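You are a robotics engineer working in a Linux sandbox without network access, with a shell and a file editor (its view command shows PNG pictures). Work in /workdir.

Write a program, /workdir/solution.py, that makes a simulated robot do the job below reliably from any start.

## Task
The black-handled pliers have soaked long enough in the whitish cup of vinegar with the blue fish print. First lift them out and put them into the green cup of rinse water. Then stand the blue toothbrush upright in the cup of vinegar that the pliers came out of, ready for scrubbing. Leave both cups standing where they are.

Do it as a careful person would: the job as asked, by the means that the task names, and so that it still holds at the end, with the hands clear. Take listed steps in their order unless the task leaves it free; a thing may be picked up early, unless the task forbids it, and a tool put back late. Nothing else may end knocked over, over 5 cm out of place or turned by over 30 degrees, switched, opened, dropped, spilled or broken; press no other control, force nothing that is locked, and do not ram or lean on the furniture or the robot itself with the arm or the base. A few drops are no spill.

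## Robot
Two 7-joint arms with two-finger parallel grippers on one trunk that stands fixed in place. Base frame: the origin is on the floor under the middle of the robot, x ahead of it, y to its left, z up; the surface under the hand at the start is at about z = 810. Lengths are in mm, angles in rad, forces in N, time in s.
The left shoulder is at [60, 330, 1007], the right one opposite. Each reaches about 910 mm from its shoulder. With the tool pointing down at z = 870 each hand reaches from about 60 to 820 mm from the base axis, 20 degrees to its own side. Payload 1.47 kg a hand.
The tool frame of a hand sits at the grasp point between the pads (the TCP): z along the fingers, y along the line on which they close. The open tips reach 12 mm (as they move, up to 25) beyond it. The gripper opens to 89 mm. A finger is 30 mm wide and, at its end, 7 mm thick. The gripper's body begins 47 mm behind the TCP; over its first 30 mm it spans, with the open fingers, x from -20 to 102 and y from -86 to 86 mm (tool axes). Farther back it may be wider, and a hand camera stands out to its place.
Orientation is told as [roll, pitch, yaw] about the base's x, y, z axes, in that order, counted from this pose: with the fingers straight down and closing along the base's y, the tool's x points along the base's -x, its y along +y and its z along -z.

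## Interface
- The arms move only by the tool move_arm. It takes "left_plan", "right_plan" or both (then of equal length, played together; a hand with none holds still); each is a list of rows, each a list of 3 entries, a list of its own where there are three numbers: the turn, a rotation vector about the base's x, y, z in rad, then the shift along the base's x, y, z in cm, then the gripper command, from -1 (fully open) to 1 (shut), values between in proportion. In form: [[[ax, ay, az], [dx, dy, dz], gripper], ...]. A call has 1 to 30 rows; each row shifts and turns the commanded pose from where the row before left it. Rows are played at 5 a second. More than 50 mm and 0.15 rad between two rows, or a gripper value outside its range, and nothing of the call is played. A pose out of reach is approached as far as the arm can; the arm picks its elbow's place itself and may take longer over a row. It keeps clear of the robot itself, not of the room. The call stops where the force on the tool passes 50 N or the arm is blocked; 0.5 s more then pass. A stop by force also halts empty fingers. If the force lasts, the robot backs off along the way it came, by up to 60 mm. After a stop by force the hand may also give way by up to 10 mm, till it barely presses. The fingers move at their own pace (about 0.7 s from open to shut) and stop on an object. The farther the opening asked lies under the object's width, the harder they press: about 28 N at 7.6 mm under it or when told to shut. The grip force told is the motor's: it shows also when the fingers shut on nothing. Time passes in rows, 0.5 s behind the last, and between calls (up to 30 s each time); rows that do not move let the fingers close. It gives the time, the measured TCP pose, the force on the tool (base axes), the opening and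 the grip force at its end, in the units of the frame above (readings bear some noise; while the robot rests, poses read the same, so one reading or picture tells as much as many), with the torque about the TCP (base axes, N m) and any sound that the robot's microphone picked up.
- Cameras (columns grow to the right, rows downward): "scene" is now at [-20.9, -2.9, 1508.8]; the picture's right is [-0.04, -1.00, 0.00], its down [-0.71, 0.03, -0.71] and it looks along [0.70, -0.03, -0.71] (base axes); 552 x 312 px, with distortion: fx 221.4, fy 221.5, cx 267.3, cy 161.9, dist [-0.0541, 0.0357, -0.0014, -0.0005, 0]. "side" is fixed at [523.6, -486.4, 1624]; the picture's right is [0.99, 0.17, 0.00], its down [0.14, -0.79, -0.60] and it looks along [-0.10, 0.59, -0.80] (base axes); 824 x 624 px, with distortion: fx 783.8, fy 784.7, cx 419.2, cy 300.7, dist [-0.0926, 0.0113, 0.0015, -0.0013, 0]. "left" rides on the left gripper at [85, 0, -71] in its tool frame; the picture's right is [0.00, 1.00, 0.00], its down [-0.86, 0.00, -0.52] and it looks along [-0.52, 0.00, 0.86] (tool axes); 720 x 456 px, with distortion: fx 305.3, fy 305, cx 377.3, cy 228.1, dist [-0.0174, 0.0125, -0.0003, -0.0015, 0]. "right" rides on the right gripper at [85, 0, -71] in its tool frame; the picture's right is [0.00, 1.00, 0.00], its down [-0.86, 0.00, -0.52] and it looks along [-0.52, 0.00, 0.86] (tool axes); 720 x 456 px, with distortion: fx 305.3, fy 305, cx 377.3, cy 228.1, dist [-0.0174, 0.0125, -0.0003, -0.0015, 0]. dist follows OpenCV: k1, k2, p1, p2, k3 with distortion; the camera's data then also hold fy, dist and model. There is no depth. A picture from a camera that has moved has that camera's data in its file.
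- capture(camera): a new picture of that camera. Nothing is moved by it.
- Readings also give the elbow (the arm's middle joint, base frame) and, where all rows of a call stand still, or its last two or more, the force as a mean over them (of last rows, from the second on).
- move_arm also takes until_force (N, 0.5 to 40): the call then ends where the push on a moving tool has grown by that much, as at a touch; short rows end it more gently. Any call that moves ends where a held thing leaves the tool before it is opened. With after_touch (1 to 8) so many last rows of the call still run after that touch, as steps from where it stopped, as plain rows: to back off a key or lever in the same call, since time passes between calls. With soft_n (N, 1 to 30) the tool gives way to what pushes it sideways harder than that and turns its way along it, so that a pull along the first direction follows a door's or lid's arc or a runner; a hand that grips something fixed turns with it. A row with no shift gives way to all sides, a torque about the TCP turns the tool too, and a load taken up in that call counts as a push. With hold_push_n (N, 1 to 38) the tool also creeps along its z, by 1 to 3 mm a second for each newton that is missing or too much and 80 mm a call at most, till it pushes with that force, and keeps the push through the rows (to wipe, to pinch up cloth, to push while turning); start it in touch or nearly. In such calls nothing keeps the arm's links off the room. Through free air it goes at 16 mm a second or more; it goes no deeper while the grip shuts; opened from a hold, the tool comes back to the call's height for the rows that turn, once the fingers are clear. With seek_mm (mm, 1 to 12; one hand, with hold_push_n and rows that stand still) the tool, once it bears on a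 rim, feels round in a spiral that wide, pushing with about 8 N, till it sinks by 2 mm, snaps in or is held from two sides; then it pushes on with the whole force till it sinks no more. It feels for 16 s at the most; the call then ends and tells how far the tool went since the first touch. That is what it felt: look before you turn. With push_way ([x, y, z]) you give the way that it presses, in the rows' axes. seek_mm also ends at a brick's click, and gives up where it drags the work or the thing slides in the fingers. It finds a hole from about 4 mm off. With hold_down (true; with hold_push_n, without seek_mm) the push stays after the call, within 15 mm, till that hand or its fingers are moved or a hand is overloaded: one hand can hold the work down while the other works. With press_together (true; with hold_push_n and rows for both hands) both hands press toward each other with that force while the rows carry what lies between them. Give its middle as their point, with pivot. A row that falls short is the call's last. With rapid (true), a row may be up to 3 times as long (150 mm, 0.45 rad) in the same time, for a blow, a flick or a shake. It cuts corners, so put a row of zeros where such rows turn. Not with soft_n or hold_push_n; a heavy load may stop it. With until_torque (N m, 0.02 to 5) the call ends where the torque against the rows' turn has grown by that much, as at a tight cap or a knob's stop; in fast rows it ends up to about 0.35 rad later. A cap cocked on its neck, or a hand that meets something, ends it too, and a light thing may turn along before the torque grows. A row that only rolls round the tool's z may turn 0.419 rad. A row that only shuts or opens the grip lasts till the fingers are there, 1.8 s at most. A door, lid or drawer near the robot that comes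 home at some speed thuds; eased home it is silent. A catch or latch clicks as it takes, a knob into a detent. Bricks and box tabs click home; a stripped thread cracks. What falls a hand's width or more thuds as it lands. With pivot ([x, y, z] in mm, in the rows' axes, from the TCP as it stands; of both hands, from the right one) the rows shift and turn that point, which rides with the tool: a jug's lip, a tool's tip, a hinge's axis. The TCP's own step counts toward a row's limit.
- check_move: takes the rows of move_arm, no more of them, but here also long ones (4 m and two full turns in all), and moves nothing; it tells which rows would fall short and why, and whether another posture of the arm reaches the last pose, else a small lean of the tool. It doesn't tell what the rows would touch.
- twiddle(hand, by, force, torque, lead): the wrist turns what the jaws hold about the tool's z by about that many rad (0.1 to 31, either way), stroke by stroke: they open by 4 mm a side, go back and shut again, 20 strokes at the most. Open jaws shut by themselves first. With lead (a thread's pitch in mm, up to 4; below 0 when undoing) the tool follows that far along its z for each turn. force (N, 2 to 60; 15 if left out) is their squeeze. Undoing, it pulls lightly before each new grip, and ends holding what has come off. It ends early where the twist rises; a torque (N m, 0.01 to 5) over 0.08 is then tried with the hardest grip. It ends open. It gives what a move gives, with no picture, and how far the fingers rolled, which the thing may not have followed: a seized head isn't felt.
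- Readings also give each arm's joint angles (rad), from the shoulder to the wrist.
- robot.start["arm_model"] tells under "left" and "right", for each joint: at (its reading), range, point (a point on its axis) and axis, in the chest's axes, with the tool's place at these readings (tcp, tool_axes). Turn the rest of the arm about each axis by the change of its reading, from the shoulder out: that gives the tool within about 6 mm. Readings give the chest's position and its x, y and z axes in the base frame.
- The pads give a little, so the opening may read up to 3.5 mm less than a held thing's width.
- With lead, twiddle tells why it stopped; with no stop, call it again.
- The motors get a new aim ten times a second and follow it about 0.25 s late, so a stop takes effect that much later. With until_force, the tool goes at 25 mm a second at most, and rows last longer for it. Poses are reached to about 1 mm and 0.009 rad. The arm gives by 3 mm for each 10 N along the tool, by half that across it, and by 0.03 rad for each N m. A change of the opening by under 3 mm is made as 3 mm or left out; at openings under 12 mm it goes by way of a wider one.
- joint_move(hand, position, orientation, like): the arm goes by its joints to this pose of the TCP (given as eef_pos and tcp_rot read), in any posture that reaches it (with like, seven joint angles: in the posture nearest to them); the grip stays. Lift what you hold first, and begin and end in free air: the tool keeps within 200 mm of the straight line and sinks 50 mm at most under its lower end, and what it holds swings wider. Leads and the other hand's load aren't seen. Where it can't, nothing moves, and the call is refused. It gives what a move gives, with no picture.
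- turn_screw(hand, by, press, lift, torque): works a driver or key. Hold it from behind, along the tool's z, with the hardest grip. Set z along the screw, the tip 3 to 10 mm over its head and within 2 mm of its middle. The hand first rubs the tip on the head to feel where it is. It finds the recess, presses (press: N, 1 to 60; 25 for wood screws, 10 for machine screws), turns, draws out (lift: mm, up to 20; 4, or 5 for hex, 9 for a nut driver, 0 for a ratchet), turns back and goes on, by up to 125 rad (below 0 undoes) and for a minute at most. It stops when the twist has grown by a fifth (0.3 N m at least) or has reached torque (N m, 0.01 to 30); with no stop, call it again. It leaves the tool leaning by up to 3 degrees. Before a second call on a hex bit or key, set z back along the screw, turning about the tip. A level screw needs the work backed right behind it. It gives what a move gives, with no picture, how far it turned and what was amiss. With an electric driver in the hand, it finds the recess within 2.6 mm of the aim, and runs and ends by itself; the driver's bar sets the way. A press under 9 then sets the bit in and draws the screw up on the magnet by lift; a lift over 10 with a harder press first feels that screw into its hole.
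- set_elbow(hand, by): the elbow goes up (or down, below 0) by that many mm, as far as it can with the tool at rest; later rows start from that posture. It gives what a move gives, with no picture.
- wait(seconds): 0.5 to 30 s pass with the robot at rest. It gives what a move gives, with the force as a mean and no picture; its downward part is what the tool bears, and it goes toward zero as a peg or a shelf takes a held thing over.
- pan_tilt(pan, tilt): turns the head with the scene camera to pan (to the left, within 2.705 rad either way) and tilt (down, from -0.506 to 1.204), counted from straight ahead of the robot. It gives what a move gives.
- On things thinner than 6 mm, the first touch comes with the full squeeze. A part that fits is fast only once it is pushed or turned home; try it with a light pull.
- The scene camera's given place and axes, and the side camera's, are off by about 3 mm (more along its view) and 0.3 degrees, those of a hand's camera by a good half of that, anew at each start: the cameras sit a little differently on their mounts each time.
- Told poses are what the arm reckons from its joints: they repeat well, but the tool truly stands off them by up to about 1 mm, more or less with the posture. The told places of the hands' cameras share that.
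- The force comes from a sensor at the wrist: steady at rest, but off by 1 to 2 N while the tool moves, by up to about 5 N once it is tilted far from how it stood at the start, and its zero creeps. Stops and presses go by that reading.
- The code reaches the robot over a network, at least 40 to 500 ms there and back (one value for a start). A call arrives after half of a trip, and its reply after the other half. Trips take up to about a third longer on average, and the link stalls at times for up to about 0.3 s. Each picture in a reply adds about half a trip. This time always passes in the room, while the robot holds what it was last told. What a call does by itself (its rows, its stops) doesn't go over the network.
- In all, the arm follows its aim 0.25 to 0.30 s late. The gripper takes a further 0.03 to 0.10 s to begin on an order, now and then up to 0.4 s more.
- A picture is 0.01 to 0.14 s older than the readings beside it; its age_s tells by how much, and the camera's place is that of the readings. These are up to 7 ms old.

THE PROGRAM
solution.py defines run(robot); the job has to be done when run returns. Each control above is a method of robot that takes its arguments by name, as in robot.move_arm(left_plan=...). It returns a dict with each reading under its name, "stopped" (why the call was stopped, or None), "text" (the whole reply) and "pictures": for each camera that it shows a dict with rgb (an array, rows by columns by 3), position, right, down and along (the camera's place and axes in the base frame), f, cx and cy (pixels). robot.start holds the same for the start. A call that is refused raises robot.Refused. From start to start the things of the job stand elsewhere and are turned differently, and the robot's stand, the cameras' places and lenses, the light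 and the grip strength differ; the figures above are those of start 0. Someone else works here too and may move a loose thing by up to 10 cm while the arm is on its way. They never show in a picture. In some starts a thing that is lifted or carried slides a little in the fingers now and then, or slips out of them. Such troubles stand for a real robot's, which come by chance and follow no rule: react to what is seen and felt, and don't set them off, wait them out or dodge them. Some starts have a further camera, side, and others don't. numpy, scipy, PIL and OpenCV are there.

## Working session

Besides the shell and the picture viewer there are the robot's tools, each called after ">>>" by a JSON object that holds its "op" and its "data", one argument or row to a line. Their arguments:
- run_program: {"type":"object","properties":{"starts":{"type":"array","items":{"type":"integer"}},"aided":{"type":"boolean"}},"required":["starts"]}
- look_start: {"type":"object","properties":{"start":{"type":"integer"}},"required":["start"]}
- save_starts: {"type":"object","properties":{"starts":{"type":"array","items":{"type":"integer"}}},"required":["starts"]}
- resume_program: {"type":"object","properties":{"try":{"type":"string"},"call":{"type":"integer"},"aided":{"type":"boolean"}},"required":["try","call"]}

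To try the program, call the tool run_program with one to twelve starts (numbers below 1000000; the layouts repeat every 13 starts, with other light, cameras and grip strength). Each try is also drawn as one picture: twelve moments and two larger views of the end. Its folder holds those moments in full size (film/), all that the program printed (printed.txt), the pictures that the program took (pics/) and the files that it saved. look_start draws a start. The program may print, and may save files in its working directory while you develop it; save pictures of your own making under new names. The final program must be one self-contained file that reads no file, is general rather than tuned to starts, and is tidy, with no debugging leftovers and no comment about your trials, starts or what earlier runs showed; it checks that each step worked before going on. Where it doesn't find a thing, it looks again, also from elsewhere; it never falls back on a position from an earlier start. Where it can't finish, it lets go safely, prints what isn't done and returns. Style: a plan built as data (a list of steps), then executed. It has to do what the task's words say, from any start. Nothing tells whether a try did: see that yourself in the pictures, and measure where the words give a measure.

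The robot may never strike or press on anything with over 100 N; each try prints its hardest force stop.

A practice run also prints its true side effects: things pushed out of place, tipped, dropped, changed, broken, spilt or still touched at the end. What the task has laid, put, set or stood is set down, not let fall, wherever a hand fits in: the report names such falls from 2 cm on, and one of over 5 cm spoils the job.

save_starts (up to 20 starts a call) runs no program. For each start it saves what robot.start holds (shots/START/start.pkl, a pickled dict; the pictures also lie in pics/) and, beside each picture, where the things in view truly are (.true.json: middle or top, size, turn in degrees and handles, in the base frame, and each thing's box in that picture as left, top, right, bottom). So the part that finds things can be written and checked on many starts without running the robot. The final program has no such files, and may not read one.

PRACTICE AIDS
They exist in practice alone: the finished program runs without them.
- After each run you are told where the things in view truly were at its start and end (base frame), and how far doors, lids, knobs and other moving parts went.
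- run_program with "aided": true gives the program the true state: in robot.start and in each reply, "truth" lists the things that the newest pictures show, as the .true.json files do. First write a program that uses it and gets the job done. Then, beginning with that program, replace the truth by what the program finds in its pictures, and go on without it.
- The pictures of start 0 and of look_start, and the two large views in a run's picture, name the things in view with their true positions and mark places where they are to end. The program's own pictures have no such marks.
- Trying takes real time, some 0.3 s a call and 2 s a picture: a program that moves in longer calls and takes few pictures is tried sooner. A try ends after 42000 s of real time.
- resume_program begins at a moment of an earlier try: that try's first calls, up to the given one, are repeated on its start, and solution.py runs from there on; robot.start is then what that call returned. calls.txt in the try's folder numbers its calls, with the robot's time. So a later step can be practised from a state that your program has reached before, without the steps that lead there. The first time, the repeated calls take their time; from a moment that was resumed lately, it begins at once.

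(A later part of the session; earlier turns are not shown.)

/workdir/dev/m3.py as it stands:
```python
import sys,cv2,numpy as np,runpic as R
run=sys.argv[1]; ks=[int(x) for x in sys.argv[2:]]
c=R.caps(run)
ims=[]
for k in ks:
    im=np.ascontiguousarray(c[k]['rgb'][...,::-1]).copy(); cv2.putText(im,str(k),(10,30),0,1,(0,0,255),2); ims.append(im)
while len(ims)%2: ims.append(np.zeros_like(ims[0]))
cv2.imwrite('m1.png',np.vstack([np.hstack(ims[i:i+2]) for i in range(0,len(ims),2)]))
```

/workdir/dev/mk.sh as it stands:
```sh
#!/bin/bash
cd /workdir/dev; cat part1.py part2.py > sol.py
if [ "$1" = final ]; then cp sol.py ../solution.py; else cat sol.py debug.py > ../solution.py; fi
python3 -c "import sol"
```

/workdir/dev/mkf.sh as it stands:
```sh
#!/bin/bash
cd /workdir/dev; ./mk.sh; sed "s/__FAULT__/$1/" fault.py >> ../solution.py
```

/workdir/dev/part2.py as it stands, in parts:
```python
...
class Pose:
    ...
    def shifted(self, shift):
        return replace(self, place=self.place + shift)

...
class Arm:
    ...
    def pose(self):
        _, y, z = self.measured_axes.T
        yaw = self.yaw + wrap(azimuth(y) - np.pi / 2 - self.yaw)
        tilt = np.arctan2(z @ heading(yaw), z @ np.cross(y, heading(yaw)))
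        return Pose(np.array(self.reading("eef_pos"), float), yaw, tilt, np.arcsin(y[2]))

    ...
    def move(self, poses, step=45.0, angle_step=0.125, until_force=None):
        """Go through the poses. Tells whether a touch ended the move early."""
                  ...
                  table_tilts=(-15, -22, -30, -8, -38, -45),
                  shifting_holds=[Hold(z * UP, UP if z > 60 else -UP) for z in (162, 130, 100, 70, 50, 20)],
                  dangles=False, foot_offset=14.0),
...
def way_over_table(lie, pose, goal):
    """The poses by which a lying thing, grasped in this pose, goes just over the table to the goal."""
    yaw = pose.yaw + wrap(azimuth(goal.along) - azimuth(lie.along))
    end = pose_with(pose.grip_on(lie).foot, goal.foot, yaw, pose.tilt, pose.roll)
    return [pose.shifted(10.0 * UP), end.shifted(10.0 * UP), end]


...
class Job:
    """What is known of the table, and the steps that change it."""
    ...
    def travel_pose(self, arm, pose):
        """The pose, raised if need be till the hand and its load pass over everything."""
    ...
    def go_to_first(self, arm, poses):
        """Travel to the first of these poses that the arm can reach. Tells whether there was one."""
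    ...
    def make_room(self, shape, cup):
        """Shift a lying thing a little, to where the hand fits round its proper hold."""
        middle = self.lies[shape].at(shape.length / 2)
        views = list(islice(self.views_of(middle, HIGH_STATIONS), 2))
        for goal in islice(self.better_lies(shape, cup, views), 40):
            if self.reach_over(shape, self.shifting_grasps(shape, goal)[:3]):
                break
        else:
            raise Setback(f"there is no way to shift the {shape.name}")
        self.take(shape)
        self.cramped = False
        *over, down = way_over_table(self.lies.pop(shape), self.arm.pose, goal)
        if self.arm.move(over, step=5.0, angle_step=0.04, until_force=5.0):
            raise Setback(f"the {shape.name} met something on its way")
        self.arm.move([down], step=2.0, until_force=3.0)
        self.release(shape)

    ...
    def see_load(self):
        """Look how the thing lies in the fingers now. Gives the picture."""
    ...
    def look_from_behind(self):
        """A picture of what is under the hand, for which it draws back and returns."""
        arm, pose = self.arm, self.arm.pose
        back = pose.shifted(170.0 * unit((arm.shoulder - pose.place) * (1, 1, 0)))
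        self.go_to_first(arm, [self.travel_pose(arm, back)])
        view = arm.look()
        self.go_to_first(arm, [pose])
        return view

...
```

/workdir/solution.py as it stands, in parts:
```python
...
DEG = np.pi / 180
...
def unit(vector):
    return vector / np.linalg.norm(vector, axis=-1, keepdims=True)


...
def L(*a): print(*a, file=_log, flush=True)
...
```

```bash
cd /workdir/dev; ls ../runs | tail -8; python3 m3.py 041_start116 83; grep -n "" ../runs/041_start116/log.txt | sed -n 120,190p | cut -c1-220
```

```text
040_start116
040_start274
040_start38
040_start5
041_start116
041_start207
041_start274
041_start38
120:   entry 4 70
121:== lower toothbrush vinegar
122:  79 capture right blue[727,111,1063]y1t86
123:    find_held foot[720.5 112.6 968.7] lean 5 az -4 s0.86
124:  80 capture right blue[728,111,1063]y1t85
125:    find_held foot[719.2 112.1 968.7] lean 6 az -2 s0.85
126:   ASIDE
127:  82 t131.3 r rows 8 [570.8, 15.0, 1152.1] F[-0.1, 1.5, -0.1] w12.5 E[174.2, -379.1, 1277.9] R[0.003, -1.227, 0.064]  blue[586,16,1092]y1t85 
128:  83 capture right 
129:  85 t133.8 r rows 8 [712.0, 109.6, 1125.0] F[0.5, 1.4, 0.1] w12.5 E[289.0, -274.9, 1189.2] R[0.009, -1.232, 0.063]  blue[728,111,1064]y0t86 
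130:!! SETBACK the vinegar cup did not show where it was
131:== recover
132:  86 t134.9 r rows 2 [712.3, 109.4, 1153.2] F[0.3, 1.5, 0.0] w12.5 E[286.9, -272.0, 1190.0] R[0.01, -1.232, 0.06]  blue[728,111,1092]y-1t86 
133:== carry toothbrush vinegar
134:  88 t136.3 r rows 3 [713.0, 110.0, 1124.7] F[-0.3, 1.5, -0.2] w12.5 E[290.8, -272.0, 1186.0] R[-0.035, -1.194, 0.103]  blue[727,110,1063]y9t84 
135:   entry 4 68
136:== lower toothbrush vinegar
137:  89 capture right 
138:    find_held foot[715.8 110.  968.8] lean 8 az 6 s0.85
139:  90 capture right blue[727,110,1064]y9t84
140:    find_held foot[716.4 110.3 969. ] lean 7 az 6 s0.86
141:   ASIDE
142:  92 t139.0 r rows 8 [572.3, 15.1, 1153.1] F[0.0, 1.4, 0.0] w12.5 E[168.9, -374.1, 1279.9] R[-0.035, -1.192, 0.097]  blue[585,15,1092]y9t84 
143:  93 capture right blue[586,15,1092]y9t84
144:  95 t141.6 r rows 8 [713.4, 110.0, 1124.7] F[0.2, 1.3, -0.1] w12.5 E[288.1, -270.0, 1189.0] R[-0.031, -1.196, 0.101]  blue[727,110,1064]y9t84 
145:!! SETBACK the vinegar cup did not show where it was
146:== recover
147:  96 t142.6 r rows 2 [713.0, 109.9, 1152.7] F[0.1, 1.9, -0.3] w12.5 E[286.0, -267.9, 1189.8] R[-0.03, -1.194, 0.099]  blue[727,110,1091]y9t84 
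148:== carry toothbrush vinegar
149:  98 t144.3 r rows 5 [713.6, 108.7, 1125.9] F[0.1, 1.6, -0.4] w12.5 E[296.9, -312.2, 1186.1] R[-0.038, -1.182, 0.365]  blue[726,112,1065]y24t83 
150:   entry 19 68
151:== lower toothbrush vinegar
152:  99 capture right blue[726,112,1064]y24t83
153:    find_held foot[713.9 108.  969.7] lean 9 az 22 s0.86
154:  100 capture right blue[726,112,1064]y25t83
155:    find_held foot[714.5 108.1 969.4] lean 8 az 22 s0.86
156:   ASIDE
157:  102 t147.0 r rows 8 [572.4, 14.8, 1152.4] F[-0.3, 1.4, -0.2] w12.5 E[167.0, -409.0, 1273.0] R[-0.04, -1.183, 0.37]  blue[585,18,1091]y25t83 
158:  103 capture right 
159:  105 t149.5 r rows 8 [713.6, 108.2, 1126.3] F[-0.5, 1.3, -0.2] w12.5 E[292.9, -310.0, 1191.0] R[-0.038, -1.185, 0.368]  blue[726,112,1065]y24t83 
160:!! SETBACK the vinegar cup did not show where it was
161:== recover
162:  106 t150.5 r rows 2 [714.2, 107.9, 1153.9] F[0.1, 1.6, -0.2] w12.5 E[288.8, -306.9, 1195.1] R[-0.035, -1.183, 0.365]  blue[726,111,1093]y24t83 
163:== put_back
164:  108 t157.2 r rows 30 [572.2, -16.9, 1100.0] F[0.4, 0.1, -0.2] w12.5 E[273.0, -275.8, 1208.0] R[-0.005, -0.004, -1.487]  blue[568,34,1065]y-85t16 
165:  109 t164.0 r rows 30 [535.3, -53.0, 1088.6] F[0.3, 0.4, 0.3] w12.5 E[203.8, -293.0, 1265.1] R[0.002, 0.092, 1.793]  blue[547,-106,1058]y103t10 
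166:  110 t166.6 r rows 10 [462.0, -122.7, 898.5] F[0.4, 0.4, -0.1] w12.5 E[136.9, -304.0, 1293.0] R[-0.003, 0.263, 1.796]  blue[475,-180,878]y103t2 
167:  111 t169.8 r rows 13 [461.6, -123.5, 838.4] F[0.4, 0.5, 0.9] w12.5 E[175.1, -309.1, 1281.0] R[-0.001, 0.263, 1.796]  blue[474,-181,819]y103t2 
168:== release toothbrush
169:  112 t171.8 r rows 3 [461.5, -123.9, 838.4] F[0.2, 0.4, 0.4] w25.9 E[175.9, -309.0, 1279.9] R[0.002, 0.267, 1.798]  blue[474,-182,818]y103t0 
170:  113 t174.9 r rows 13 [459.6, -116.2, 1067.5] F[0.3, 0.3, -0.1] w25.9 E[97.0, -299.1, 1301.0] R[0.002, 0.267, 1.798]   
171:== find toothbrush
172:  114 t176.3 r rows 1 [459.7, -116.3, 1067.4] F[0.3, 0.4, -0.1] w88.8 E[97.0, -299.1, 1301.0] R[0.002, 0.267, 1.796]   
173:  116 t180.8 r rows 18 [398.2, -223.1, 985.9] F[0.1, 0.5, -0.1] w88.8 E[-127.0, -410.1, 1223.8] R[0.003, 0.761, -2.829]   
174:  117 capture right 
175:    find_lying foot[ 496.6 -272.3  815. ] lean 90 az 103 s0.86
176:== make_room toothbrush vinegar
177:  119 t184.0 r rows 11 [410.8, -139.4, 1190.6] F[0.7, 0.6, 0.0] w88.8 E[-41.8, -294.0, 1284.1] R[-0.002, 0.542, 2.583]   
178:  120 capture right 
179:  122 t188.4 r rows 18 [450.9, -253.2, 1190.7] F[-0.1, 0.3, 0.1] w88.8 E[3.0, -418.0, 1286.1] R[0.002, 0.533, -1.897]   
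180:  123 capture right 
181:  124 t190.5 r rows 1 [450.9, -253.1, 1190.5] F[-0.1, 0.3, 0.1] w25.9 E[1.9, -417.8, 1286.0] R[0.002, 0.533, -1.897]   
182:  126 t197.1 r rows 30 [476.6, -185.2, 898.5] F[0.6, 0.7, 0.2] w25.9 E[112.0, -309.0, 1298.9] R[-0.002, 0.18, 1.794]   
183:== take toothbrush
184:  127 capture right 
185:    find_lying foot[ 495.4 -272.6  815. ] lean 90 az 103 s0.86
186:  128 t199.9 r rows 9 [475.1, -185.3, 859.6] F[0.5, 0.5, 0.2] w25.9 E[131.9, -309.0, 1295.2] R[-0.002, 0.171, 1.794]   
187:  129 capture right 
188:    find_lying foot[ 495.  -272.4  815. ] lean 90 az 103 s0.86
189:  130 t201.4 r rows 3 [476.0, -185.0, 849.5] F[0.6, 0.4, 0.0] w25.9 E[139.8, -308.1, 1292.9] R[0.005, 0.171, 1.787]   
190:  131 t204.2 r rows 10 [476.3, -184.6, 837.7] F[0.3, 0.4, 0.7] w25.9 E[147.0, -308.1, 1290.9] R[-0.002, 0.178, 1.792]   stopped in row 10 (right hand): the force on the tool changed by as much as was asked; the comma
```

View /workdir/dev/m1.png

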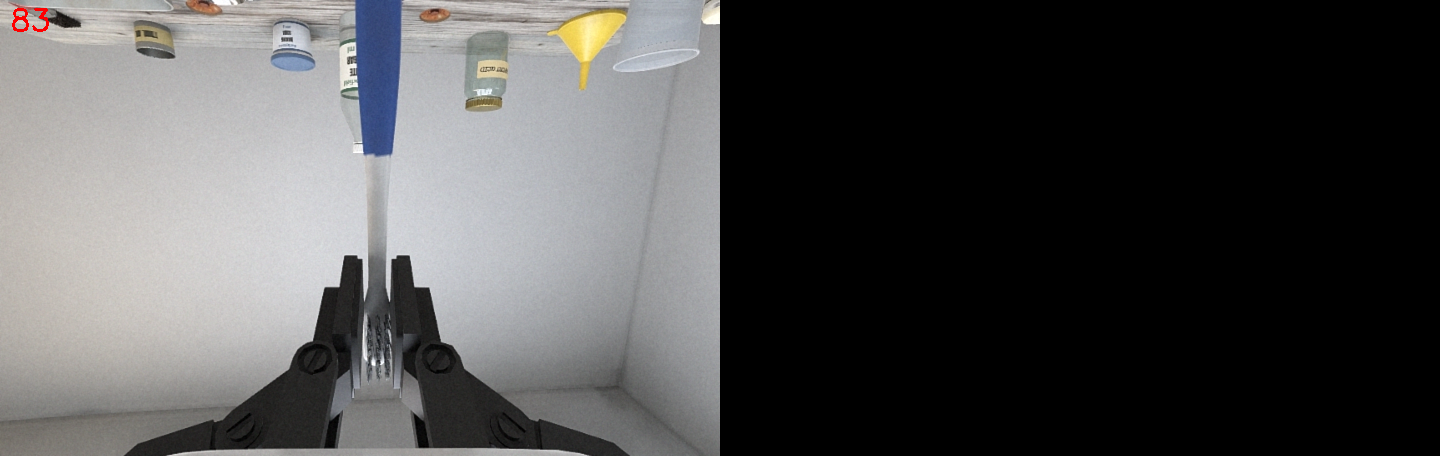

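```bash
cd /workdir/dev; cp part2.py part2_v8.py; python3 - <<'E'
s=open('part2.py').read()
s=s.replace("""        back = pose.shifted(170.0 * unit((arm.shoulder - pose.place) * (1, 1, 0)))
        self.go_to_first(arm, [self.travel_pose(arm, back)])
""","""        back = pose.shifted(170.0 * unit((arm.shoulder - pose.place) * (1, 1, 0)))
        self.go_to_first(arm, [self.travel_pose(arm, replace(back, tilt=min(back.tilt, 35 * DEG)))])
""")
open('part2.py','w').write(s)
E
grep -n "" ../runs/041_start116/log.txt | sed -n 190,240p | cut -c1-230; tail -25 ../solution.py
```

```text
190:  131 t204.2 r rows 10 [476.3, -184.6, 837.7] F[0.3, 0.4, 0.7] w25.9 E[147.0, -308.1, 1290.9] R[-0.002, 0.178, 1.792]   stopped in row 10 (right hand): the force on the tool changed by as much as was asked; the commanded pose 
191:  132 t204.9 r rows 1 [474.9, -185.2, 837.4] F[0.5, 0.7, 0.2] w25.9 E[145.1, -308.1, 1291.2] R[-0.002, 0.168, 1.784]   
192:  133 capture right 
193:    find_lying foot[ 494.4 -272.4  815. ] lean 90 az 102 s0.85
194:  134 t207.6 r rows 4 [475.5, -185.3, 839.4] F[0.7, 0.1, 3.9] w12.0 E[143.9, -308.2, 1292.0] R[-0.004, 0.168, 1.785]  blue[473,-182,819]y103t18 
195:   pose [-258.  -10.   -0.] held foot [83.8  0.2 39. ] top [-101.6   -0.2    7.5]
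196:  135 t211.0 r rows 14 [474.0, -185.6, 847.9] F[0.4, 0.6, -0.1] w12.0 E[150.1, -307.0, 1289.9] R[0.0, 0.169, 1.361]  blue[474,-182,827]y78t18 
197:  136 t212.6 r rows 5 [474.6, -185.3, 839.6] F[-0.2, 0.0, 1.4] w12.0 E[155.1, -306.9, 1288.0] R[0.0, 0.17, 1.353]  blue[474,-182,819]y78t18 
198:== release toothbrush
199:  137 t214.2 r rows 3 [474.8, -185.3, 839.7] F[0.4, 0.4, 0.1] w25.9 E[155.1, -306.9, 1288.0] R[0.0, 0.17, 1.353]  blue[477,-182,818]y78t0 
200:  138 t217.4 r rows 13 [476.2, -180.5, 1066.6] F[0.5, 0.3, -0.2] w25.9 E[94.0, -310.1, 1302.0] R[-0.002, 0.17, 1.353]   
201:   grasp right -257 -10 [-1.  -0.2  0. ] [  0.   0. 100.]
202:== approach toothbrush vinegar
203:  140 t219.7 r rows 7 [489.1, -121.0, 898.2] F[0.4, 0.3, 0.0] w25.9 E[173.8, -289.1, 1279.1] R[0.0, 0.264, 1.353]   
204:   grasp right -283 -15 [-1.   0.2  0. ] [  0.   0. 162.]
205:== take toothbrush
206:  141 capture right 
207:    find_lying foot[ 456.  -275.4  815. ] lean 90 az 77 s0.86
208:  142 t222.4 r rows 9 [489.1, -125.3, 860.7] F[0.1, 0.2, 0.4] w25.9 E[187.2, -287.0, 1273.0] R[0.0, 0.264, 1.353]   
209:  143 capture right 
210:    find_lying foot[ 456.9 -274.5  815. ] lean 90 az 78 s0.86
211:  144 t224.0 r rows 3 [490.1, -124.0, 850.2] F[0.4, 0.5, 0.1] w25.9 E[192.0, -285.1, 1269.9] R[0.0, 0.264, 1.353]   
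212:  145 t226.5 r rows 10 [489.1, -124.1, 838.5] F[0.1, 0.1, 0.5] w25.9 E[196.1, -284.1, 1268.1] R[0.0, 0.262, 1.361]   stopped in row 10 (right hand): the force on the tool changed by as much as was asked; the commanded pose now
213:  146 t227.3 r rows 1 [489.2, -124.0, 838.5] F[0.2, 0.2, 0.1] w25.9 E[196.1, -284.1, 1268.1] R[-0.002, 0.262, 1.361]   
214:  147 capture right 
215:    find_lying foot[ 456.1 -275.1  815. ] lean 90 az 77 s0.85
216:  148 t229.4 r rows 4 [489.3, -124.2, 838.6] F[0.2, 0.2, 0.0] w12.5 E[195.8, -285.0, 1268.0] R[0.002, 0.253, 1.363]   
217:   pose [-282.  -14.    0.] held foot [143.6   1.2  61.5] top [-38.4  -0.7  14.5]
218:== lift toothbrush
219:  149 t230.6 r rows 3 [488.9, -124.4, 853.9] F[0.1, 0.5, 0.1] w12.5 E[189.3, -287.0, 1271.9] R[0.002, 0.253, 1.363]  blue[476,-182,834]y78t0 
220:  150 t231.8 r rows 3 [489.1, -124.3, 899.1] F[0.0, 0.1, -0.1] w12.5 E[170.9, -290.0, 1280.1] R[0.002, 0.253, 1.363]  blue[476,-182,879]y78t1 
221:  151 capture right blue[476,-182,879]y78t0
222:    find_held foot[ 456.1 -275.   886.1] lean 94 az 78 s0.86
223:== draw_in toothbrush
224:  153 t233.5 r rows 4 [573.7, -93.6, 898.5] F[0.4, 0.7, -0.2] w12.5 E[240.9, -265.1, 1233.9] R[-0.005, 0.258, 1.36]  blue[561,-152,879]y78t0 
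225:== carry toothbrush vinegar
226:  155 t240.2 r rows 30 [579.1, -29.4, 1100.2] F[0.2, 0.3, 0.1] w12.5 E[250.0, -264.2, 1226.9] R[0.002, -0.004, -2.984]  blue[631,-22,1066]y-171t15 
227:  156 t246.8 r rows 30 [579.0, -29.8, 1099.8] F[0.0, 0.3, -0.2] w12.5 E[271.0, -287.0, 1212.0] R[0.007, 0.0, -0.213]  blue[528,-18,1065]y-13t15 
228:  157 t250.7 r rows 16 [713.5, 110.5, 1124.0] F[0.4, 1.9, -0.3] w12.5 E[261.8, -250.0, 1210.1] R[-0.037, -1.245, 0.094]  blue[729,111,1063]y9t86 
229:   entry 4 71
230:== lower toothbrush vinegar
231:  158 capture right blue[730,110,1063]y10t86
232:    find_held foot[719.  111.1 967.8] lean 7 az 3 s0.86
233:  159 capture right blue[729,111,1063]y10t86
234:    find_held foot[718.  111.5 968.5] lean 7 az 2 s0.85
235:   ASIDE
236:  161 t253.5 r rows 8 [572.4, 15.8, 1152.9] F[0.4, 1.5, 0.3] w12.5 E[81.9, -293.9, 1302.2] R[-0.04, -1.244, 0.098]  blue[588,16,1092]y10t86 
237:  162 capture right blue[588,16,1092]y9t86
238:  164 t255.9 r rows 8 [713.5, 110.7, 1125.1] F[-0.5, 1.1, 0.4] w12.5 E[261.9, -249.9, 1210.0] R[-0.037, -1.248, 0.094]  blue[730,111,1064]y9t86 
239:!! SETBACK the vinegar cup did not show where it was
240:== recover
def find_cups(*a):
    r = _fc(*a)
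    if r: L('    cups', ' '.join(f"{'G' if c.green else 'W'}{c.xy}{c.score:.2f}" for c in r))
    return r
def _wrapm(name):
    f = getattr(Job, name)
    def g(job, *a, **k):
        L('==', name, *[getattr(x, 'name', x) for x in a if isinstance(x, (Shape, str))])
        try: r = f(job, *a, **k)
        except Setback as e: L('!! SETBACK', e); raise
        if name in ('approach','make_room') and job.grasp: L('   grasp', job.grasp.arm.side, round(job.grasp.yaw / DEG), round(job.grasp.tilt / DEG), job.grasp.side, job.grasp.holds[0].point)
        if name == 'take': L('   pose', np.round(job.arm.pose.angles / DEG), 'held foot', job.held.foot, 'top', job.held.at(job.load.length))
        if name == 'carry': L('   entry', round(job.entry_yaw / DEG), round(job.arm.pose.tilt / DEG))
        return r
    setattr(Job, name, g)
for _n in 'survey find approach take lift draw_in carry lower release check_stands clear_hands recover give_up watch put_back make_room'.split():
    if hasattr(Job, _n): _wrapm(_n)
_run = run
def run(robot): _run(_Proxy(robot))

def _views(job, cup):
    yield job.see_load()
    yield job.see_load()
    L('   ASIDE'); yield job.look_from_behind()
Job.views_under_load = _views
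```

```bash
cd /workdir/dev; python3 - <<'E'
s=open('part2.py').read()
s=s.replace("for z in (162, 130, 100, 70, 50, 20)]","for z in (162, 130, 70, 50, 20)]")
s=s.replace("""        *over, down = way_over_table(self.lies.pop(shape), self.arm.pose, goal)
        if self.arm.move(over, step=5.0, angle_step=0.04, until_force=5.0):
""","""        up, over, down = way_over_table(self.lies.pop(shape), self.arm.pose, goal)
        self.arm.move([up], step=5.0)
        if self.arm.move([over], step=5.0, angle_step=0.04, until_force=5.0):
""")
open('part2.py','w').write(s)
E
./mk.sh; cat >> ../solution.py <<'E'

def _views(job, cup):
    yield job.see_load()
    yield job.see_load()
    L('   ASIDE'); yield job.look_from_behind()
Job.views_under_load = _views
E
```

```text
(no output)
```

>>> {"op": "run_program", "data": {
  "starts": [116,207,274,38],
  "aided": true
}}

```text
start 116: the program ran to its end; ended at 179 s after 112 calls; force stops 0; side effects: none; picture: runs/042_start116/film.png
truly, at the start (base frame, mm): long-nose pliers middle [726.0, 104.0, 889.0], turned -155.0 degrees; rinse cup middle [660.0, -174.0, 877.0], turned -153.0 degrees; blue toothbrush middle [434.0, -113.0, 818.0], turned 102.0 degrees; soak cup top [715.0, 110.0, 814.0], turned -90.0 degrees
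truly, at the end (base frame, mm): long-nose pliers middle [672.0, -192.0, 894.0], turned 177.0 degrees; rinse cup middle [660.0, -174.0, 877.0], turned -153.0 degrees; blue toothbrush middle [745.0, 111.0, 908.0], turned 12.0 degrees; soak cup top [715.0, 110.0, 814.0], turned -90.0 degrees
truly, parts that move: pliers handle turns from 0 (shut) to 42 (open) degrees: -0 at the start, -0 to 0.3 on the way, 0.3 at the end
grasp the toothbrush: the place of the toothbrush has changed
The pliers are in the rinse cup and the toothbrush stands in the vinegar cup.

start 207: the program ran to its end; ended at 185 s after 107 calls; force stops 0; side effects: none; picture: runs/042_start207/film.png
truly, at the start (base frame, mm): long-nose pliers middle [726.0, 104.0, 889.0], turned -155.0 degrees; rinse cup middle [660.0, -174.0, 877.0], turned -153.0 degrees; blue toothbrush middle [434.0, -113.0, 818.0], turned 102.0 degrees; soak cup top [715.0, 110.0, 814.0], turned -90.0 degrees
truly, at the end (base frame, mm): long-nose pliers middle [672.0, -190.0, 893.0], turned 172.0 degrees; rinse cup middle [660.0, -174.0, 877.0], turned -153.0 degrees; blue toothbrush middle [742.0, 120.0, 907.0], turned 20.0 degrees; soak cup top [715.0, 110.0, 814.0], turned -90.0 degrees
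truly, parts that move: pliers handle turns from 0 (shut) to 42 (open) degrees: -0 at the start, -0 to 0.3 on the way, 0.3 at the end
The pliers are in the rinse cup and the toothbrush stands in the vinegar cup.

start 274: the program ran to its end; ended at 352 s after 223 calls; force stops 0; side effects: none; picture: runs/042_start274/film.png
truly, at the start (base frame, mm): long-nose pliers middle [741.0, 72.0, 889.0], turned -155.0 degrees; rinse cup middle [492.0, -301.0, 877.0], turned 39.0 degrees; blue toothbrush middle [634.0, 214.0, 818.0], turned -105.0 degrees; soak cup top [730.0, 78.0, 814.0], turned -90.0 degrees
truly, at the end (base frame, mm): long-nose pliers middle [504.0, -319.0, 893.0], turned 174.0 degrees; rinse cup middle [492.0, -301.0, 877.0], turned 39.0 degrees; blue toothbrush middle [759.0, 77.0, 907.0], turned 5.0 degrees; soak cup top [730.0, 78.0, 814.0], turned -90.0 degrees; pliers handle middle [515.0, -295.0, 897.0], turned to 0.3 degrees (shut 0.0, open 42.0)
truly, parts that move: pliers handle turns from 0 (shut) to 42 (open) degrees: -0 at the start, -0 to 0.3 on the way, 0.3 at the end
lift the toothbrush: the left arm was stopped: stopped in row 3 (left hand): the held thing left the tool; the commanded pose is now the measured one
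carry the toothbrush over the vinegar cup: the left arm was stopped: stopped in row 7 (left hand): the held thing left the tool; the commanded pose is now the measured one
lift the toothbrush: the right arm was stopped: stopped in row 3 (right hand): the held thing left the tool; the commanded pose is now the measured one
lift the toothbrush: the left arm was stopped: stopped in row 3 (left hand): the held thing left the tool; the commanded pose is now the measured one
The pliers are in the rinse cup and the toothbrush stands in the vinegar cup.

start 38: the program ran to its end; ended at 225 s after 121 calls; force stops 0; side effects: none; picture: runs/042_start38/film.png
truly, at the start (base frame, mm): long-nose pliers middle [726.0, 104.0, 889.0], turned -155.0 degrees; rinse cup middle [660.0, -174.0, 877.0], turned -153.0 degrees; blue toothbrush middle [434.0, -113.0, 818.0], turned 102.0 degrees; soak cup top [715.0, 110.0, 814.0], turned -90.0 degrees
truly, at the end (base frame, mm): long-nose pliers middle [669.0, -192.0, 893.0], turned 166.0 degrees; rinse cup middle [660.0, -174.0, 877.0], turned -153.0 degrees; blue toothbrush middle [743.0, 115.0, 907.0], turned 14.0 degrees; soak cup top [715.0, 110.0, 814.0], turned -90.0 degrees
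truly, parts that move: pliers handle turns from 0 (shut) to 42 (open) degrees: -0 at the start, -0 to 0.3 on the way, 0.3 at the end
lift the toothbrush: the right arm was stopped: stopped in row 3 (right hand): the held thing left the tool; the commanded pose is now the measured one
The pliers are in the rinse cup and the toothbrush stands in the vinegar cup.
```

```bash
cd /workdir/dev; grep -n -B7 -A3 "SETBACK" ../runs/042_start274/log.txt | cut -c1-210; echo; grep -n -B7 -A3 "SETBACK" ../runs/042_start38/log.txt | cut -c1-210
```

```text
88-  59 capture left 
89-    find_lying foot[658.4 306.8 815. ] lean 90 az -105 s0.87
90-  60 t105.1 l rows 4 [618.0, 158.5, 838.5] F[0.1, 0.2, -0.5] w12.4 E[232.0, 231.9, 1228.9] R[0.0, 0.26, -1.837]  blue[633,214,819]y-105t2 
91-   pose [255. -15.   0.] held foot [142.5  -0.   62.2] top [-39.2   1.9  13.9]
92-== lift toothbrush
93-  61 t106.4 l rows 3 [618.6, 158.5, 853.7] F[0.1, -0.3, -0.8] w12.4 E[227.0, 234.1, 1234.0] R[0.002, 0.26, -1.837]  blue[634,214,834]y-105t2 
94-  62 t107.8 l rows 3 [617.5, 158.6, 898.3] F[0.4, 0.2, -0.3] w0.0 E[215.9, 240.0, 1244.0] R[-0.003, 0.263, -1.839]  blue[631,208,818]y-104t11 stopped in row 3 (left hand): the held thing left the tool; the c
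95:!! SETBACK the left arm was stopped: stopped in row 3 (left hand): the held thing left the tool; the commanded pose is now the measured one
96-== recover
97-  63 t108.8 l rows 1 [617.5, 158.4, 898.2] F[0.1, -0.1, -0.4] w24.0 E[215.9, 240.0, 1244.0] R[-0.003, 0.263, -1.839]   
98-  64 t111.3 l rows 9 [617.1, 158.8, 1067.1] F[0.5, 0.2, -1.0] w24.0 E[206.0, 249.1, 1253.2] R[-0.003, 0.263, -1.839]   
--
140-  93 t155.1 l rows 3 [614.3, 146.0, 855.2] F[0.4, -0.3, -0.8] w12.4 E[222.1, 193.9, 1216.0] R[-0.002, 0.524, -1.824]  blue[630,208,834]y-105t10 
141-  94 t156.4 l rows 3 [614.6, 145.9, 899.2] F[0.0, 0.0, -0.8] w12.4 E[214.1, 202.1, 1226.9] R[-0.009, 0.522, -1.828]  blue[631,208,878]y-105t9 
142-  95 capture left 
143-    find_held foot[655.6 302.1 878.5] lean 91 az -105 s0.87
144-== draw_in toothbrush
145-== carry toothbrush vinegar
146-  97 t158.9 l rows 30 [615.2, 144.0, 1069.9] F[0.5, 0.2, -0.5] w0.0 E[207.0, 214.9, 1238.9] R[-0.007, 0.492, -1.831]  blue[603,92,818]y-104t0 stopped in row 7 (left hand): the held thing left the tool; the 
147:!! SETBACK the left arm was stopped: stopped in row 7 (left hand): the held thing left the tool; the commanded pose is now the measured one
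148-== recover
149-  98 t160.0 l rows 1 [615.3, 144.3, 1070.2] F[0.4, 0.3, -0.5] w24.0 E[207.0, 214.9, 1238.9] R[-0.005, 0.492, -1.829]   
150-  99 t160.9 l rows 1 [615.3, 144.3, 1070.2] F[0.5, 0.5, -0.5] w24.0 E[207.0, 214.9, 1238.9] R[-0.005, 0.492, -1.829]   
--
185-  123 capture right 
186-    find_lying foot[627.6 184.6 815. ] lean 90 az -104 s0.86
187-  124 t196.9 r rows 4 [589.6, 35.9, 838.4] F[-0.3, 0.1, 0.6] w12.0 E[281.9, -293.9, 1202.2] R[0.0, 0.262, -1.822]  blue[603,92,819]y-104t2 
188-   pose [-104.  -15.    0.] held foot [142.2  -0.1  62.4] top [-39.4  -0.2  13.7]
189-== lift toothbrush
190-  125 t198.2 r rows 3 [590.0, 35.9, 853.6] F[-0.2, 0.0, 0.2] w12.0 E[277.9, -294.9, 1207.0] R[0.0, 0.262, -1.822]  blue[604,92,834]y-104t2 
191-  126 t199.4 r rows 3 [588.9, 35.7, 898.0] F[0.1, 0.0, 0.3] w0.0 E[265.1, -297.0, 1221.1] R[0.0, 0.262, -1.822]  blue[605,87,818]y-102t0 stopped in row 3 (right hand): the held thing left the tool; the comm
192:!! SETBACK the right arm was stopped: stopped in row 3 (right hand): the held thing left the tool; the commanded pose is now the measured one
193-== recover
194-  127 t200.5 r rows 1 [589.0, 35.7, 898.1] F[0.1, 0.0, 0.4] w24.0 E[265.1, -297.0, 1221.1] R[0.0, 0.262, -1.822]   
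195-  128 t203.0 r rows 9 [589.1, 35.6, 1067.1] F[0.0, 0.2, 0.3] w24.0 E[241.1, -286.9, 1238.8] R[0.0, 0.263, -1.822]   
--
231-  153 capture left 
232-    find_lying foot[625.7 180.1 815. ] lean 90 az -103 s0.87
233-  154 t244.8 l rows 4 [591.5, 31.1, 838.4] F[0.7, 0.3, 0.0] w12.0 E[225.0, 172.0, 1197.9] R[-0.005, 0.262, -1.793]  blue[604,87,819]y-102t1 
234-   pose [257. -15.  -0.] held foot [141.6   0.9  62.2] top [-40.    0.3  13.5]
235-== lift toothbrush
236-  155 t246.1 l rows 3 [591.3, 31.0, 853.6] F[0.3, 0.6, -0.5] w12.0 E[223.1, 175.0, 1202.0] R[-0.005, 0.262, -1.793]  blue[604,86,834]y-102t1 
237-  156 t247.4 l rows 3 [591.2, 31.2, 897.9] F[0.4, 0.5, -0.5] w0.0 E[217.1, 181.9, 1212.0] R[-0.007, 0.26, -1.794]  blue[606,82,818]y-102t12 stopped in row 3 (left hand): the held thing left the tool; the co
238:!! SETBACK the left arm was stopped: stopped in row 3 (left hand): the held thing left the tool; the commanded pose is now the measured one
239-== recover
240-  157 t248.5 l rows 1 [591.4, 31.0, 898.3] F[0.6, 0.3, -0.3] w24.0 E[217.1, 181.9, 1212.0] R[-0.007, 0.26, -1.792]  blue[606,82,818]y-102t11 
241-  158 t251.0 l rows 9 [591.3, 31.0, 1067.1] F[0.2, 0.4, -0.5] w24.0 E[231.1, 185.8, 1203.9] R[-0.005, 0.26, -1.794]   

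86-  55 capture right 
87-    find_lying foot[ 454.9 -207.2  815. ] lean 90 az 102 s0.86
88-  56 t104.9 r rows 4 [421.8, -57.8, 838.0] F[0.0, 0.3, 0.3] w12.1 E[44.9, -141.1, 1236.9] R[-0.004, 0.26, 1.787]  blue[434,-113,819]y103t2 
89-   pose [-258.  -15.   -0.] held foot [142.   -0.1  61.6] top [-39.7  -0.4  13.2]
90-== lift toothbrush
91-  57 t106.4 r rows 3 [421.8, -57.9, 853.2] F[0.3, 0.3, -0.4] w12.1 E[42.0, -147.9, 1241.9] R[-0.005, 0.26, 1.787]  blue[434,-113,834]y103t2 
92-  58 t107.9 r rows 3 [421.5, -57.7, 898.3] F[0.1, 0.4, -0.3] w0.0 E[33.1, -164.1, 1253.1] R[-0.009, 0.257, 1.787]  blue[432,-107,818]y103t0 stopped in row 3 (right hand): the held thing left the tool; the co
93:!! SETBACK the right arm was stopped: stopped in row 3 (right hand): the held thing left the tool; the commanded pose is now the measured one
94-== recover
95-  59 t109.1 r rows 1 [421.5, -57.8, 898.3] F[0.2, 0.2, -0.3] w23.9 E[33.1, -164.1, 1253.1] R[-0.007, 0.258, 1.787]   
96-  60 t111.7 r rows 9 [421.1, -57.1, 1066.7] F[-0.1, 0.5, -0.1] w23.9 E[31.0, -196.0, 1271.0] R[-0.009, 0.257, 1.787]   
```

```bash
cd /workdir/dev; ./mk.sh; tail -3 ../solution.py
```

```text
    if hasattr(Job, _n): _wrapm(_n)
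_run = run
def run(robot): _run(_Proxy(robot))
```

>>> {"op": "run_program", "data": {
  "starts": [350,80,81,301,302,303,304,305,306,307,308,309],
  "aided": true
}}

```text
start 350: the program ran to its end; ended at 163 s after 93 calls; force stops 0; side effects: none; picture: runs/043_start350/film.png
truly, at the start (base frame, mm): long-nose pliers middle [726.0, 104.0, 889.0], turned -155.0 degrees; rinse cup middle [660.0, -174.0, 877.0], turned -153.0 degrees; blue toothbrush middle [434.0, -113.0, 818.0], turned 102.0 degrees; soak cup top [715.0, 110.0, 814.0], turned -90.0 degrees
truly, at the end (base frame, mm): long-nose pliers middle [671.0, -191.0, 893.0], turned 172.0 degrees; rinse cup middle [660.0, -174.0, 877.0], turned -153.0 degrees; blue toothbrush middle [744.0, 114.0, 907.0], turned 15.0 degrees; soak cup top [715.0, 110.0, 814.0], turned -90.0 degrees
truly, parts that move: pliers handle turns from 0 (shut) to 42 (open) degrees: -0 at the start, -0 to 0.4 on the way, 0.4 at the end
The pliers are in the rinse cup and the toothbrush stands in the vinegar cup.

start 80: the program ran to its end; ended at 207 s after 120 calls; force stops 0; side effects: none; picture: runs/043_start80/film.png
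truly, at the start (base frame, mm): long-nose pliers middle [641.0, 191.0, 889.0], turned -155.0 degrees; rinse cup middle [464.0, 18.0, 877.0], turned 55.0 degrees; blue toothbrush middle [389.0, 166.0, 818.0], turned -143.0 degrees; soak cup top [630.0, 197.0, 814.0], turned -90.0 degrees; pliers handle middle [632.0, 215.0, 893.0], turned to -0.0 degrees (shut 0.0, open 42.0)
truly, at the end (base frame, mm): long-nose pliers middle [478.0, 3.0, 893.0], turned -178.0 degrees; rinse cup middle [464.0, 18.0, 877.0], turned 55.0 degrees; blue toothbrush middle [657.0, 197.0, 907.0], turned 1.0 degrees; soak cup top [630.0, 197.0, 814.0], turned -90.0 degrees
truly, parts that move: pliers handle turns from 0 (shut) to 42 (open) degrees: -0 at the start, -0 to 0.4 on the way, 0.4 at the end
grasp the toothbrush: the place of the toothbrush has changed
reach over the toothbrush: no grasp of the toothbrush is in reach
The pliers are in the rinse cup and the toothbrush stands in the vinegar cup.

start 81: the program ran to its end; ended at 154 s after 83 calls; force stops 0; side effects: none; picture: runs/043_start81/film.png
truly, at the start (base frame, mm): long-nose pliers middle [691.0, 158.0, 889.0], turned -155.0 degrees; rinse cup middle [636.0, -36.0, 877.0], turned 148.0 degrees; blue toothbrush middle [513.0, 250.0, 818.0], turned 7.0 degrees; soak cup top [680.0, 164.0, 814.0], turned -90.0 degrees
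truly, at the end (base frame, mm): long-nose pliers middle [651.0, -49.0, 893.0], turned -176.0 degrees; rinse cup middle [636.0, -36.0, 877.0], turned 148.0 degrees; blue toothbrush middle [709.0, 164.0, 907.0], turned 0.0 degrees; soak cup top [680.0, 164.0, 814.0], turned -90.0 degrees
truly, parts that move: pliers handle turns from 0 (shut) to 42 (open) degrees: -0 at the start, -0 to 0.4 on the way, 0 at the end
The pliers are in the rinse cup and the toothbrush stands in the vinegar cup.

start 301: the program ran to its end; ended at 282 s after 178 calls; force stops 0; side effects: none; picture: runs/043_start301/film.png
truly, at the start (base frame, mm): long-nose pliers middle [641.0, 191.0, 889.0], turned -155.0 degrees; rinse cup middle [464.0, 18.0, 877.0], turned 55.0 degrees; blue toothbrush middle [389.0, 166.0, 818.0], turned -143.0 degrees
truly, at the end (base frame, mm): long-nose pliers middle [477.0, 3.0, 893.0], turned 173.0 degrees; rinse cup middle [464.0, 18.0, 877.0], turned 55.0 degrees; blue toothbrush middle [659.0, 197.0, 907.0], turned -3.0 degrees
truly, parts that move: pliers handle turns from 0 (shut) to 42 (open) degrees: -0 at the start, -0 to 0.3 on the way, 0.3 at the end
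grasp the toothbrush: the place of the toothbrush has changed
reach over the toothbrush: no grasp of the toothbrush is in reach
bring the toothbrush in from the table's edge: the left arm was stopped: stopped in row 5 (left hand): the held thing left the tool; the commanded pose is now the measured one
lift the toothbrush: the left arm was stopped: stopped in row 3 (left hand): the held thing left the tool; the commanded pose is now the measured one
The pliers are in the rinse cup and the toothbrush stands in the vinegar cup.

start 302: the program ran to its end; ended at 150 s after 83 calls; force stops 0; side effects: none; picture: runs/043_start302/film.png
truly, at the start (base frame, mm): long-nose pliers middle [691.0, 158.0, 889.0], turned -155.0 degrees; rinse cup middle [636.0, -36.0, 877.0], turned 148.0 degrees; blue toothbrush middle [513.0, 250.0, 818.0], turned 7.0 degrees; pliers handle middle [682.0, 182.0, 893.0], turned to -0.0 degrees (shut 0.0, open 42.0)
truly, at the end (base frame, mm): long-nose pliers middle [651.0, -49.0, 893.0], turned -177.0 degrees; rinse cup middle [636.0, -36.0, 877.0], turned 148.0 degrees; blue toothbrush middle [708.0, 164.0, 907.0], turned 0.0 degrees
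truly, parts that move: pliers handle turns from 0 (shut) to 42 (open) degrees: -0 at the start, -0 to 0.4 on the way, 0.3 at the end
The pliers are in the rinse cup and the toothbrush stands in the vinegar cup.

start 303: the program ran to its end; ended at 191 s after 86 calls; force stops 0; side effects: none; picture: runs/043_start303/film.png
truly, at the start (base frame, mm): long-nose pliers middle [691.0, 110.0, 889.0], turned -155.0 degrees; rinse cup middle [504.0, 102.0, 877.0], turned -46.0 degrees; blue toothbrush middle [432.0, -109.0, 818.0], turned 110.0 degrees; soak cup top [680.0, 116.0, 814.0], turned -90.0 degrees
truly, at the end (base frame, mm): long-nose pliers middle [524.0, 100.0, 893.0], turned -137.0 degrees; rinse cup middle [504.0, 102.0, 877.0], turned -46.0 degrees; blue toothbrush middle [705.0, 127.0, 907.0], turned 15.0 degrees; soak cup top [680.0, 116.0, 814.0], turned -90.0 degrees
truly, parts that move: pliers handle turns from 0 (shut) to 42 (open) degrees: -0 at the start, -0 to 0.4 on the way, 0.4 at the end
The pliers are in the rinse cup and the toothbrush stands in the vinegar cup.

start 304: the program ran to its end; ended at 148 s after 88 calls; force stops 0; side effects: none; picture: runs/043_start304/film.png
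truly, at the start (base frame, mm): long-nose pliers middle [715.0, 154.0, 889.0], turned -155.0 degrees; rinse cup middle [782.0, 27.0, 877.0], turned -136.0 degrees; blue toothbrush middle [536.0, 261.0, 818.0], turned -10.0 degrees; soak cup top [704.0, 160.0, 814.0], turned -90.0 degrees
truly, at the end (base frame, mm): long-nose pliers middle [796.0, 13.0, 893.0], turned 179.0 degrees; rinse cup middle [782.0, 27.0, 877.0], turned -136.0 degrees; blue toothbrush middle [732.0, 161.0, 907.0], turned 1.0 degrees; soak cup top [704.0, 160.0, 814.0], turned -90.0 degrees
truly, parts that move: pliers handle turns from 0 (shut) to 42 (open) degrees: -0 at the start, -0 to 0.2 on the way, 0.2 at the end
The pliers are in the rinse cup and the toothbrush stands in the vinegar cup.

start 305: the program ran to its end; ended at 178 s after 84 calls; force stops 0; side effects: none; picture: runs/043_start305/film.png
truly, at the start (base frame, mm): long-nose pliers middle [691.0, 73.0, 889.0], turned -155.0 degrees; rinse cup middle [619.0, -99.0, 877.0], turned -88.0 degrees; blue toothbrush middle [598.0, 238.0, 818.0], turned -107.0 degrees
truly, at the end (base frame, mm): long-nose pliers middle [629.0, -117.0, 893.0], turned 175.0 degrees; rinse cup middle [619.0, -99.0, 877.0], turned -88.0 degrees; blue toothbrush middle [707.0, 85.0, 907.0], turned 3.0 degrees
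truly, parts that move: pliers handle turns from 0 (shut) to 42 (open) degrees: -0 at the start, -0 to 0.3 on the way, 0.3 at the end
The pliers are in the rinse cup and the toothbrush stands in the vinegar cup.

start 306: the program ran to its end; ended at 155 s after 84 calls; force stops 0; side effects: none; picture: runs/043_start306/film.png
truly, at the start (base frame, mm): long-nose pliers middle [612.0, 54.0, 889.0], turned -155.0 degrees; rinse cup middle [446.0, -38.0, 877.0], turned 35.0 degrees; blue toothbrush middle [473.0, 270.0, 818.0], turned 34.0 degrees; pliers handle middle [603.0, 78.0, 893.0], turned to -0.0 degrees (shut 0.0, open 42.0); fish print cup middle [601.0, 60.0, 877.0], turned -90.0 degrees
truly, at the end (base frame, mm): long-nose pliers middle [455.0, -56.0, 893.0], turned 156.0 degrees; rinse cup middle [446.0, -39.0, 877.0], turned 36.0 degrees; blue toothbrush middle [630.0, 63.0, 907.0], turned 6.0 degrees
truly, parts that move: pliers handle turns from 0 (shut) to 42 (open) degrees: -0 at the start, -0 to 0.3 on the way, 0 at the end; dial turns from 0 (shut) to 355 (open) degrees: 0 at the start, 0 to 0 on the way, 0 at the end
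The pliers are in the rinse cup and the toothbrush stands in the vinegar cup.

start 307: the program ran to its end; ended at 155 s after 88 calls; force stops 0; side effects: none; picture: runs/043_start307/film.png
truly, at the start (base frame, mm): long-nose pliers middle [737.0, 54.0, 889.0], turned -155.0 degrees; rinse cup middle [458.0, -20.0, 877.0], turned -56.0 degrees; blue toothbrush middle [471.0, 135.0, 818.0], turned 23.0 degrees; soak cup top [726.0, 60.0, 814.0], turned -90.0 degrees
truly, at the end (base frame, mm): long-nose pliers middle [474.0, -33.0, 893.0], turned -170.0 degrees; rinse cup middle [458.0, -20.0, 877.0], turned -56.0 degrees; blue toothbrush middle [754.0, 65.0, 907.0], turned 14.0 degrees; soak cup top [726.0, 60.0, 814.0], turned -90.0 degrees
truly, parts that move: pliers handle turns from 0 (shut) to 42 (open) degrees: -0 at the start, -0 to 0.3 on the way, 0.3 at the end
The pliers are in the rinse cup and the toothbrush stands in the vinegar cup.

start 308: the program ran to its end; ended at 142 s after 81 calls; force stops 0; side effects: none; picture: runs/043_start308/film.png
truly, at the start (base frame, mm): long-nose pliers middle [759.0, 104.0, 889.0], turned -155.0 degrees; rinse cup middle [674.0, -112.0, 877.0], turned -38.0 degrees; blue toothbrush middle [599.0, 236.0, 818.0], turned 20.0 degrees; soak cup top [748.0, 110.0, 814.0], turned -90.0 degrees
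truly, at the end (base frame, mm): long-nose pliers middle [685.0, -129.0, 893.0], turned 170.0 degrees; rinse cup middle [674.0, -112.0, 877.0], turned -38.0 degrees; blue toothbrush middle [777.0, 102.0, 908.0], turned -2.0 degrees; soak cup top [748.0, 110.0, 814.0], turned -90.0 degrees
truly, parts that move: pliers handle turns from 0 (shut) to 42 (open) degrees: -0 at the start, -0 to 0.2 on the way, 0.1 at the end
The pliers are in the rinse cup and the toothbrush stands in the vinegar cup.

start 309: the program ran to its end; ended at 138 s after 78 calls; force stops 0; side effects: none; picture: runs/043_start309/film.png
truly, at the start (base frame, mm): long-nose pliers middle [709.0, 154.0, 889.0], turned -155.0 degrees; rinse cup middle [498.0, 37.0, 877.0], turned -95.0 degrees; blue toothbrush middle [372.0, 65.0, 818.0], turned -82.0 degrees; soak cup top [698.0, 160.0, 814.0], turned -90.0 degrees
truly, at the end (base frame, mm): long-nose pliers middle [518.0, 32.0, 893.0], turned -146.0 degrees; rinse cup middle [498.0, 37.0, 877.0], turned -95.0 degrees; blue toothbrush middle [724.0, 159.0, 907.0], turned 0.0 degrees
truly, parts that move: pliers handle turns from 0 (shut) to 42 (open) degrees: -0 at the start, -0 to 0.2 on the way, 0.2 at the end
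The pliers are in the rinse cup and the toothbrush stands in the vinegar cup.
```

```bash
cd /workdir/dev; for s in 80 301; do grep -n -B8 -A3 "has changed" ../runs/043_start$s/log.txt | cut -c1-200; echo; done; ./mkf.sh "{'pliers':100.0,'toothbrush':0}"
```

```text
67-  40 t72.1 l rows 16 [342.5, 131.5, 897.9] F[0.3, -0.6, -0.1] w26.4 E[39.1, 385.9, 1298.9] R[0.0, 0.262, -2.501]   
68-   grasp left 217 -15 [ 0.6 -0.8  0. ] [  0.   0. 162.]
69-== take toothbrush
70-  41 capture left 
71-    find_lying foot[465.5 223.5 815. ] lean 90 az -143 s0.86
72-  42 t75.0 l rows 8 [342.1, 131.4, 861.0] F[-0.1, -0.3, 0.2] w26.4 E[51.9, 365.1, 1303.2] R[0.0, 0.263, -2.501]  blue[438,117,818]y-121t0 
73-  43 capture left 
74-    find_lying foot[486.6 198.1 815. ] lean 90 az -120 s0.80
75:!! SETBACK the place of the toothbrush has changed
76-== recover
77-  44 t78.5 l rows 11 [341.9, 131.9, 1066.5] F[0.2, -0.3, 0.0] w26.4 E[16.0, 420.9, 1286.9] R[0.002, 0.262, -2.503]   
78-== find toothbrush

64-    find_lying foot[466.4 223.2 815. ] lean 90 az -143 s0.86
65-== approach toothbrush vinegar
66-  38 t67.3 l rows 1 [325.0, 208.4, 985.1] F[-0.4, 0.4, 0.5] w25.6 E[-103.1, 574.9, 1054.1] R[0.0, 0.759, 2.716]   
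67-  40 t71.4 l rows 16 [342.9, 130.9, 898.7] F[0.1, 0.3, 0.6] w25.6 E[29.1, 376.1, 1299.0] R[0.002, 0.267, -2.494]  blue[402,156,818]y-136t1 
68-   grasp left 217 -15 [ 0.6 -0.8  0. ] [  0.   0. 162.]
69-== take toothbrush
70-  41 capture left blue[446,130,818]y-125t0
71-    find_lying foot[502.5 207.8 815. ] lean 90 az -126 s0.84
72:!! SETBACK the place of the toothbrush has changed
73-== recover
74-  42 t74.6 l rows 9 [343.0, 130.7, 1066.6] F[-0.1, 0.2, 0.4] w25.6 E[1.8, 405.8, 1289.1] R[0.003, 0.265, -2.496]   
75-== find toothbrush
```

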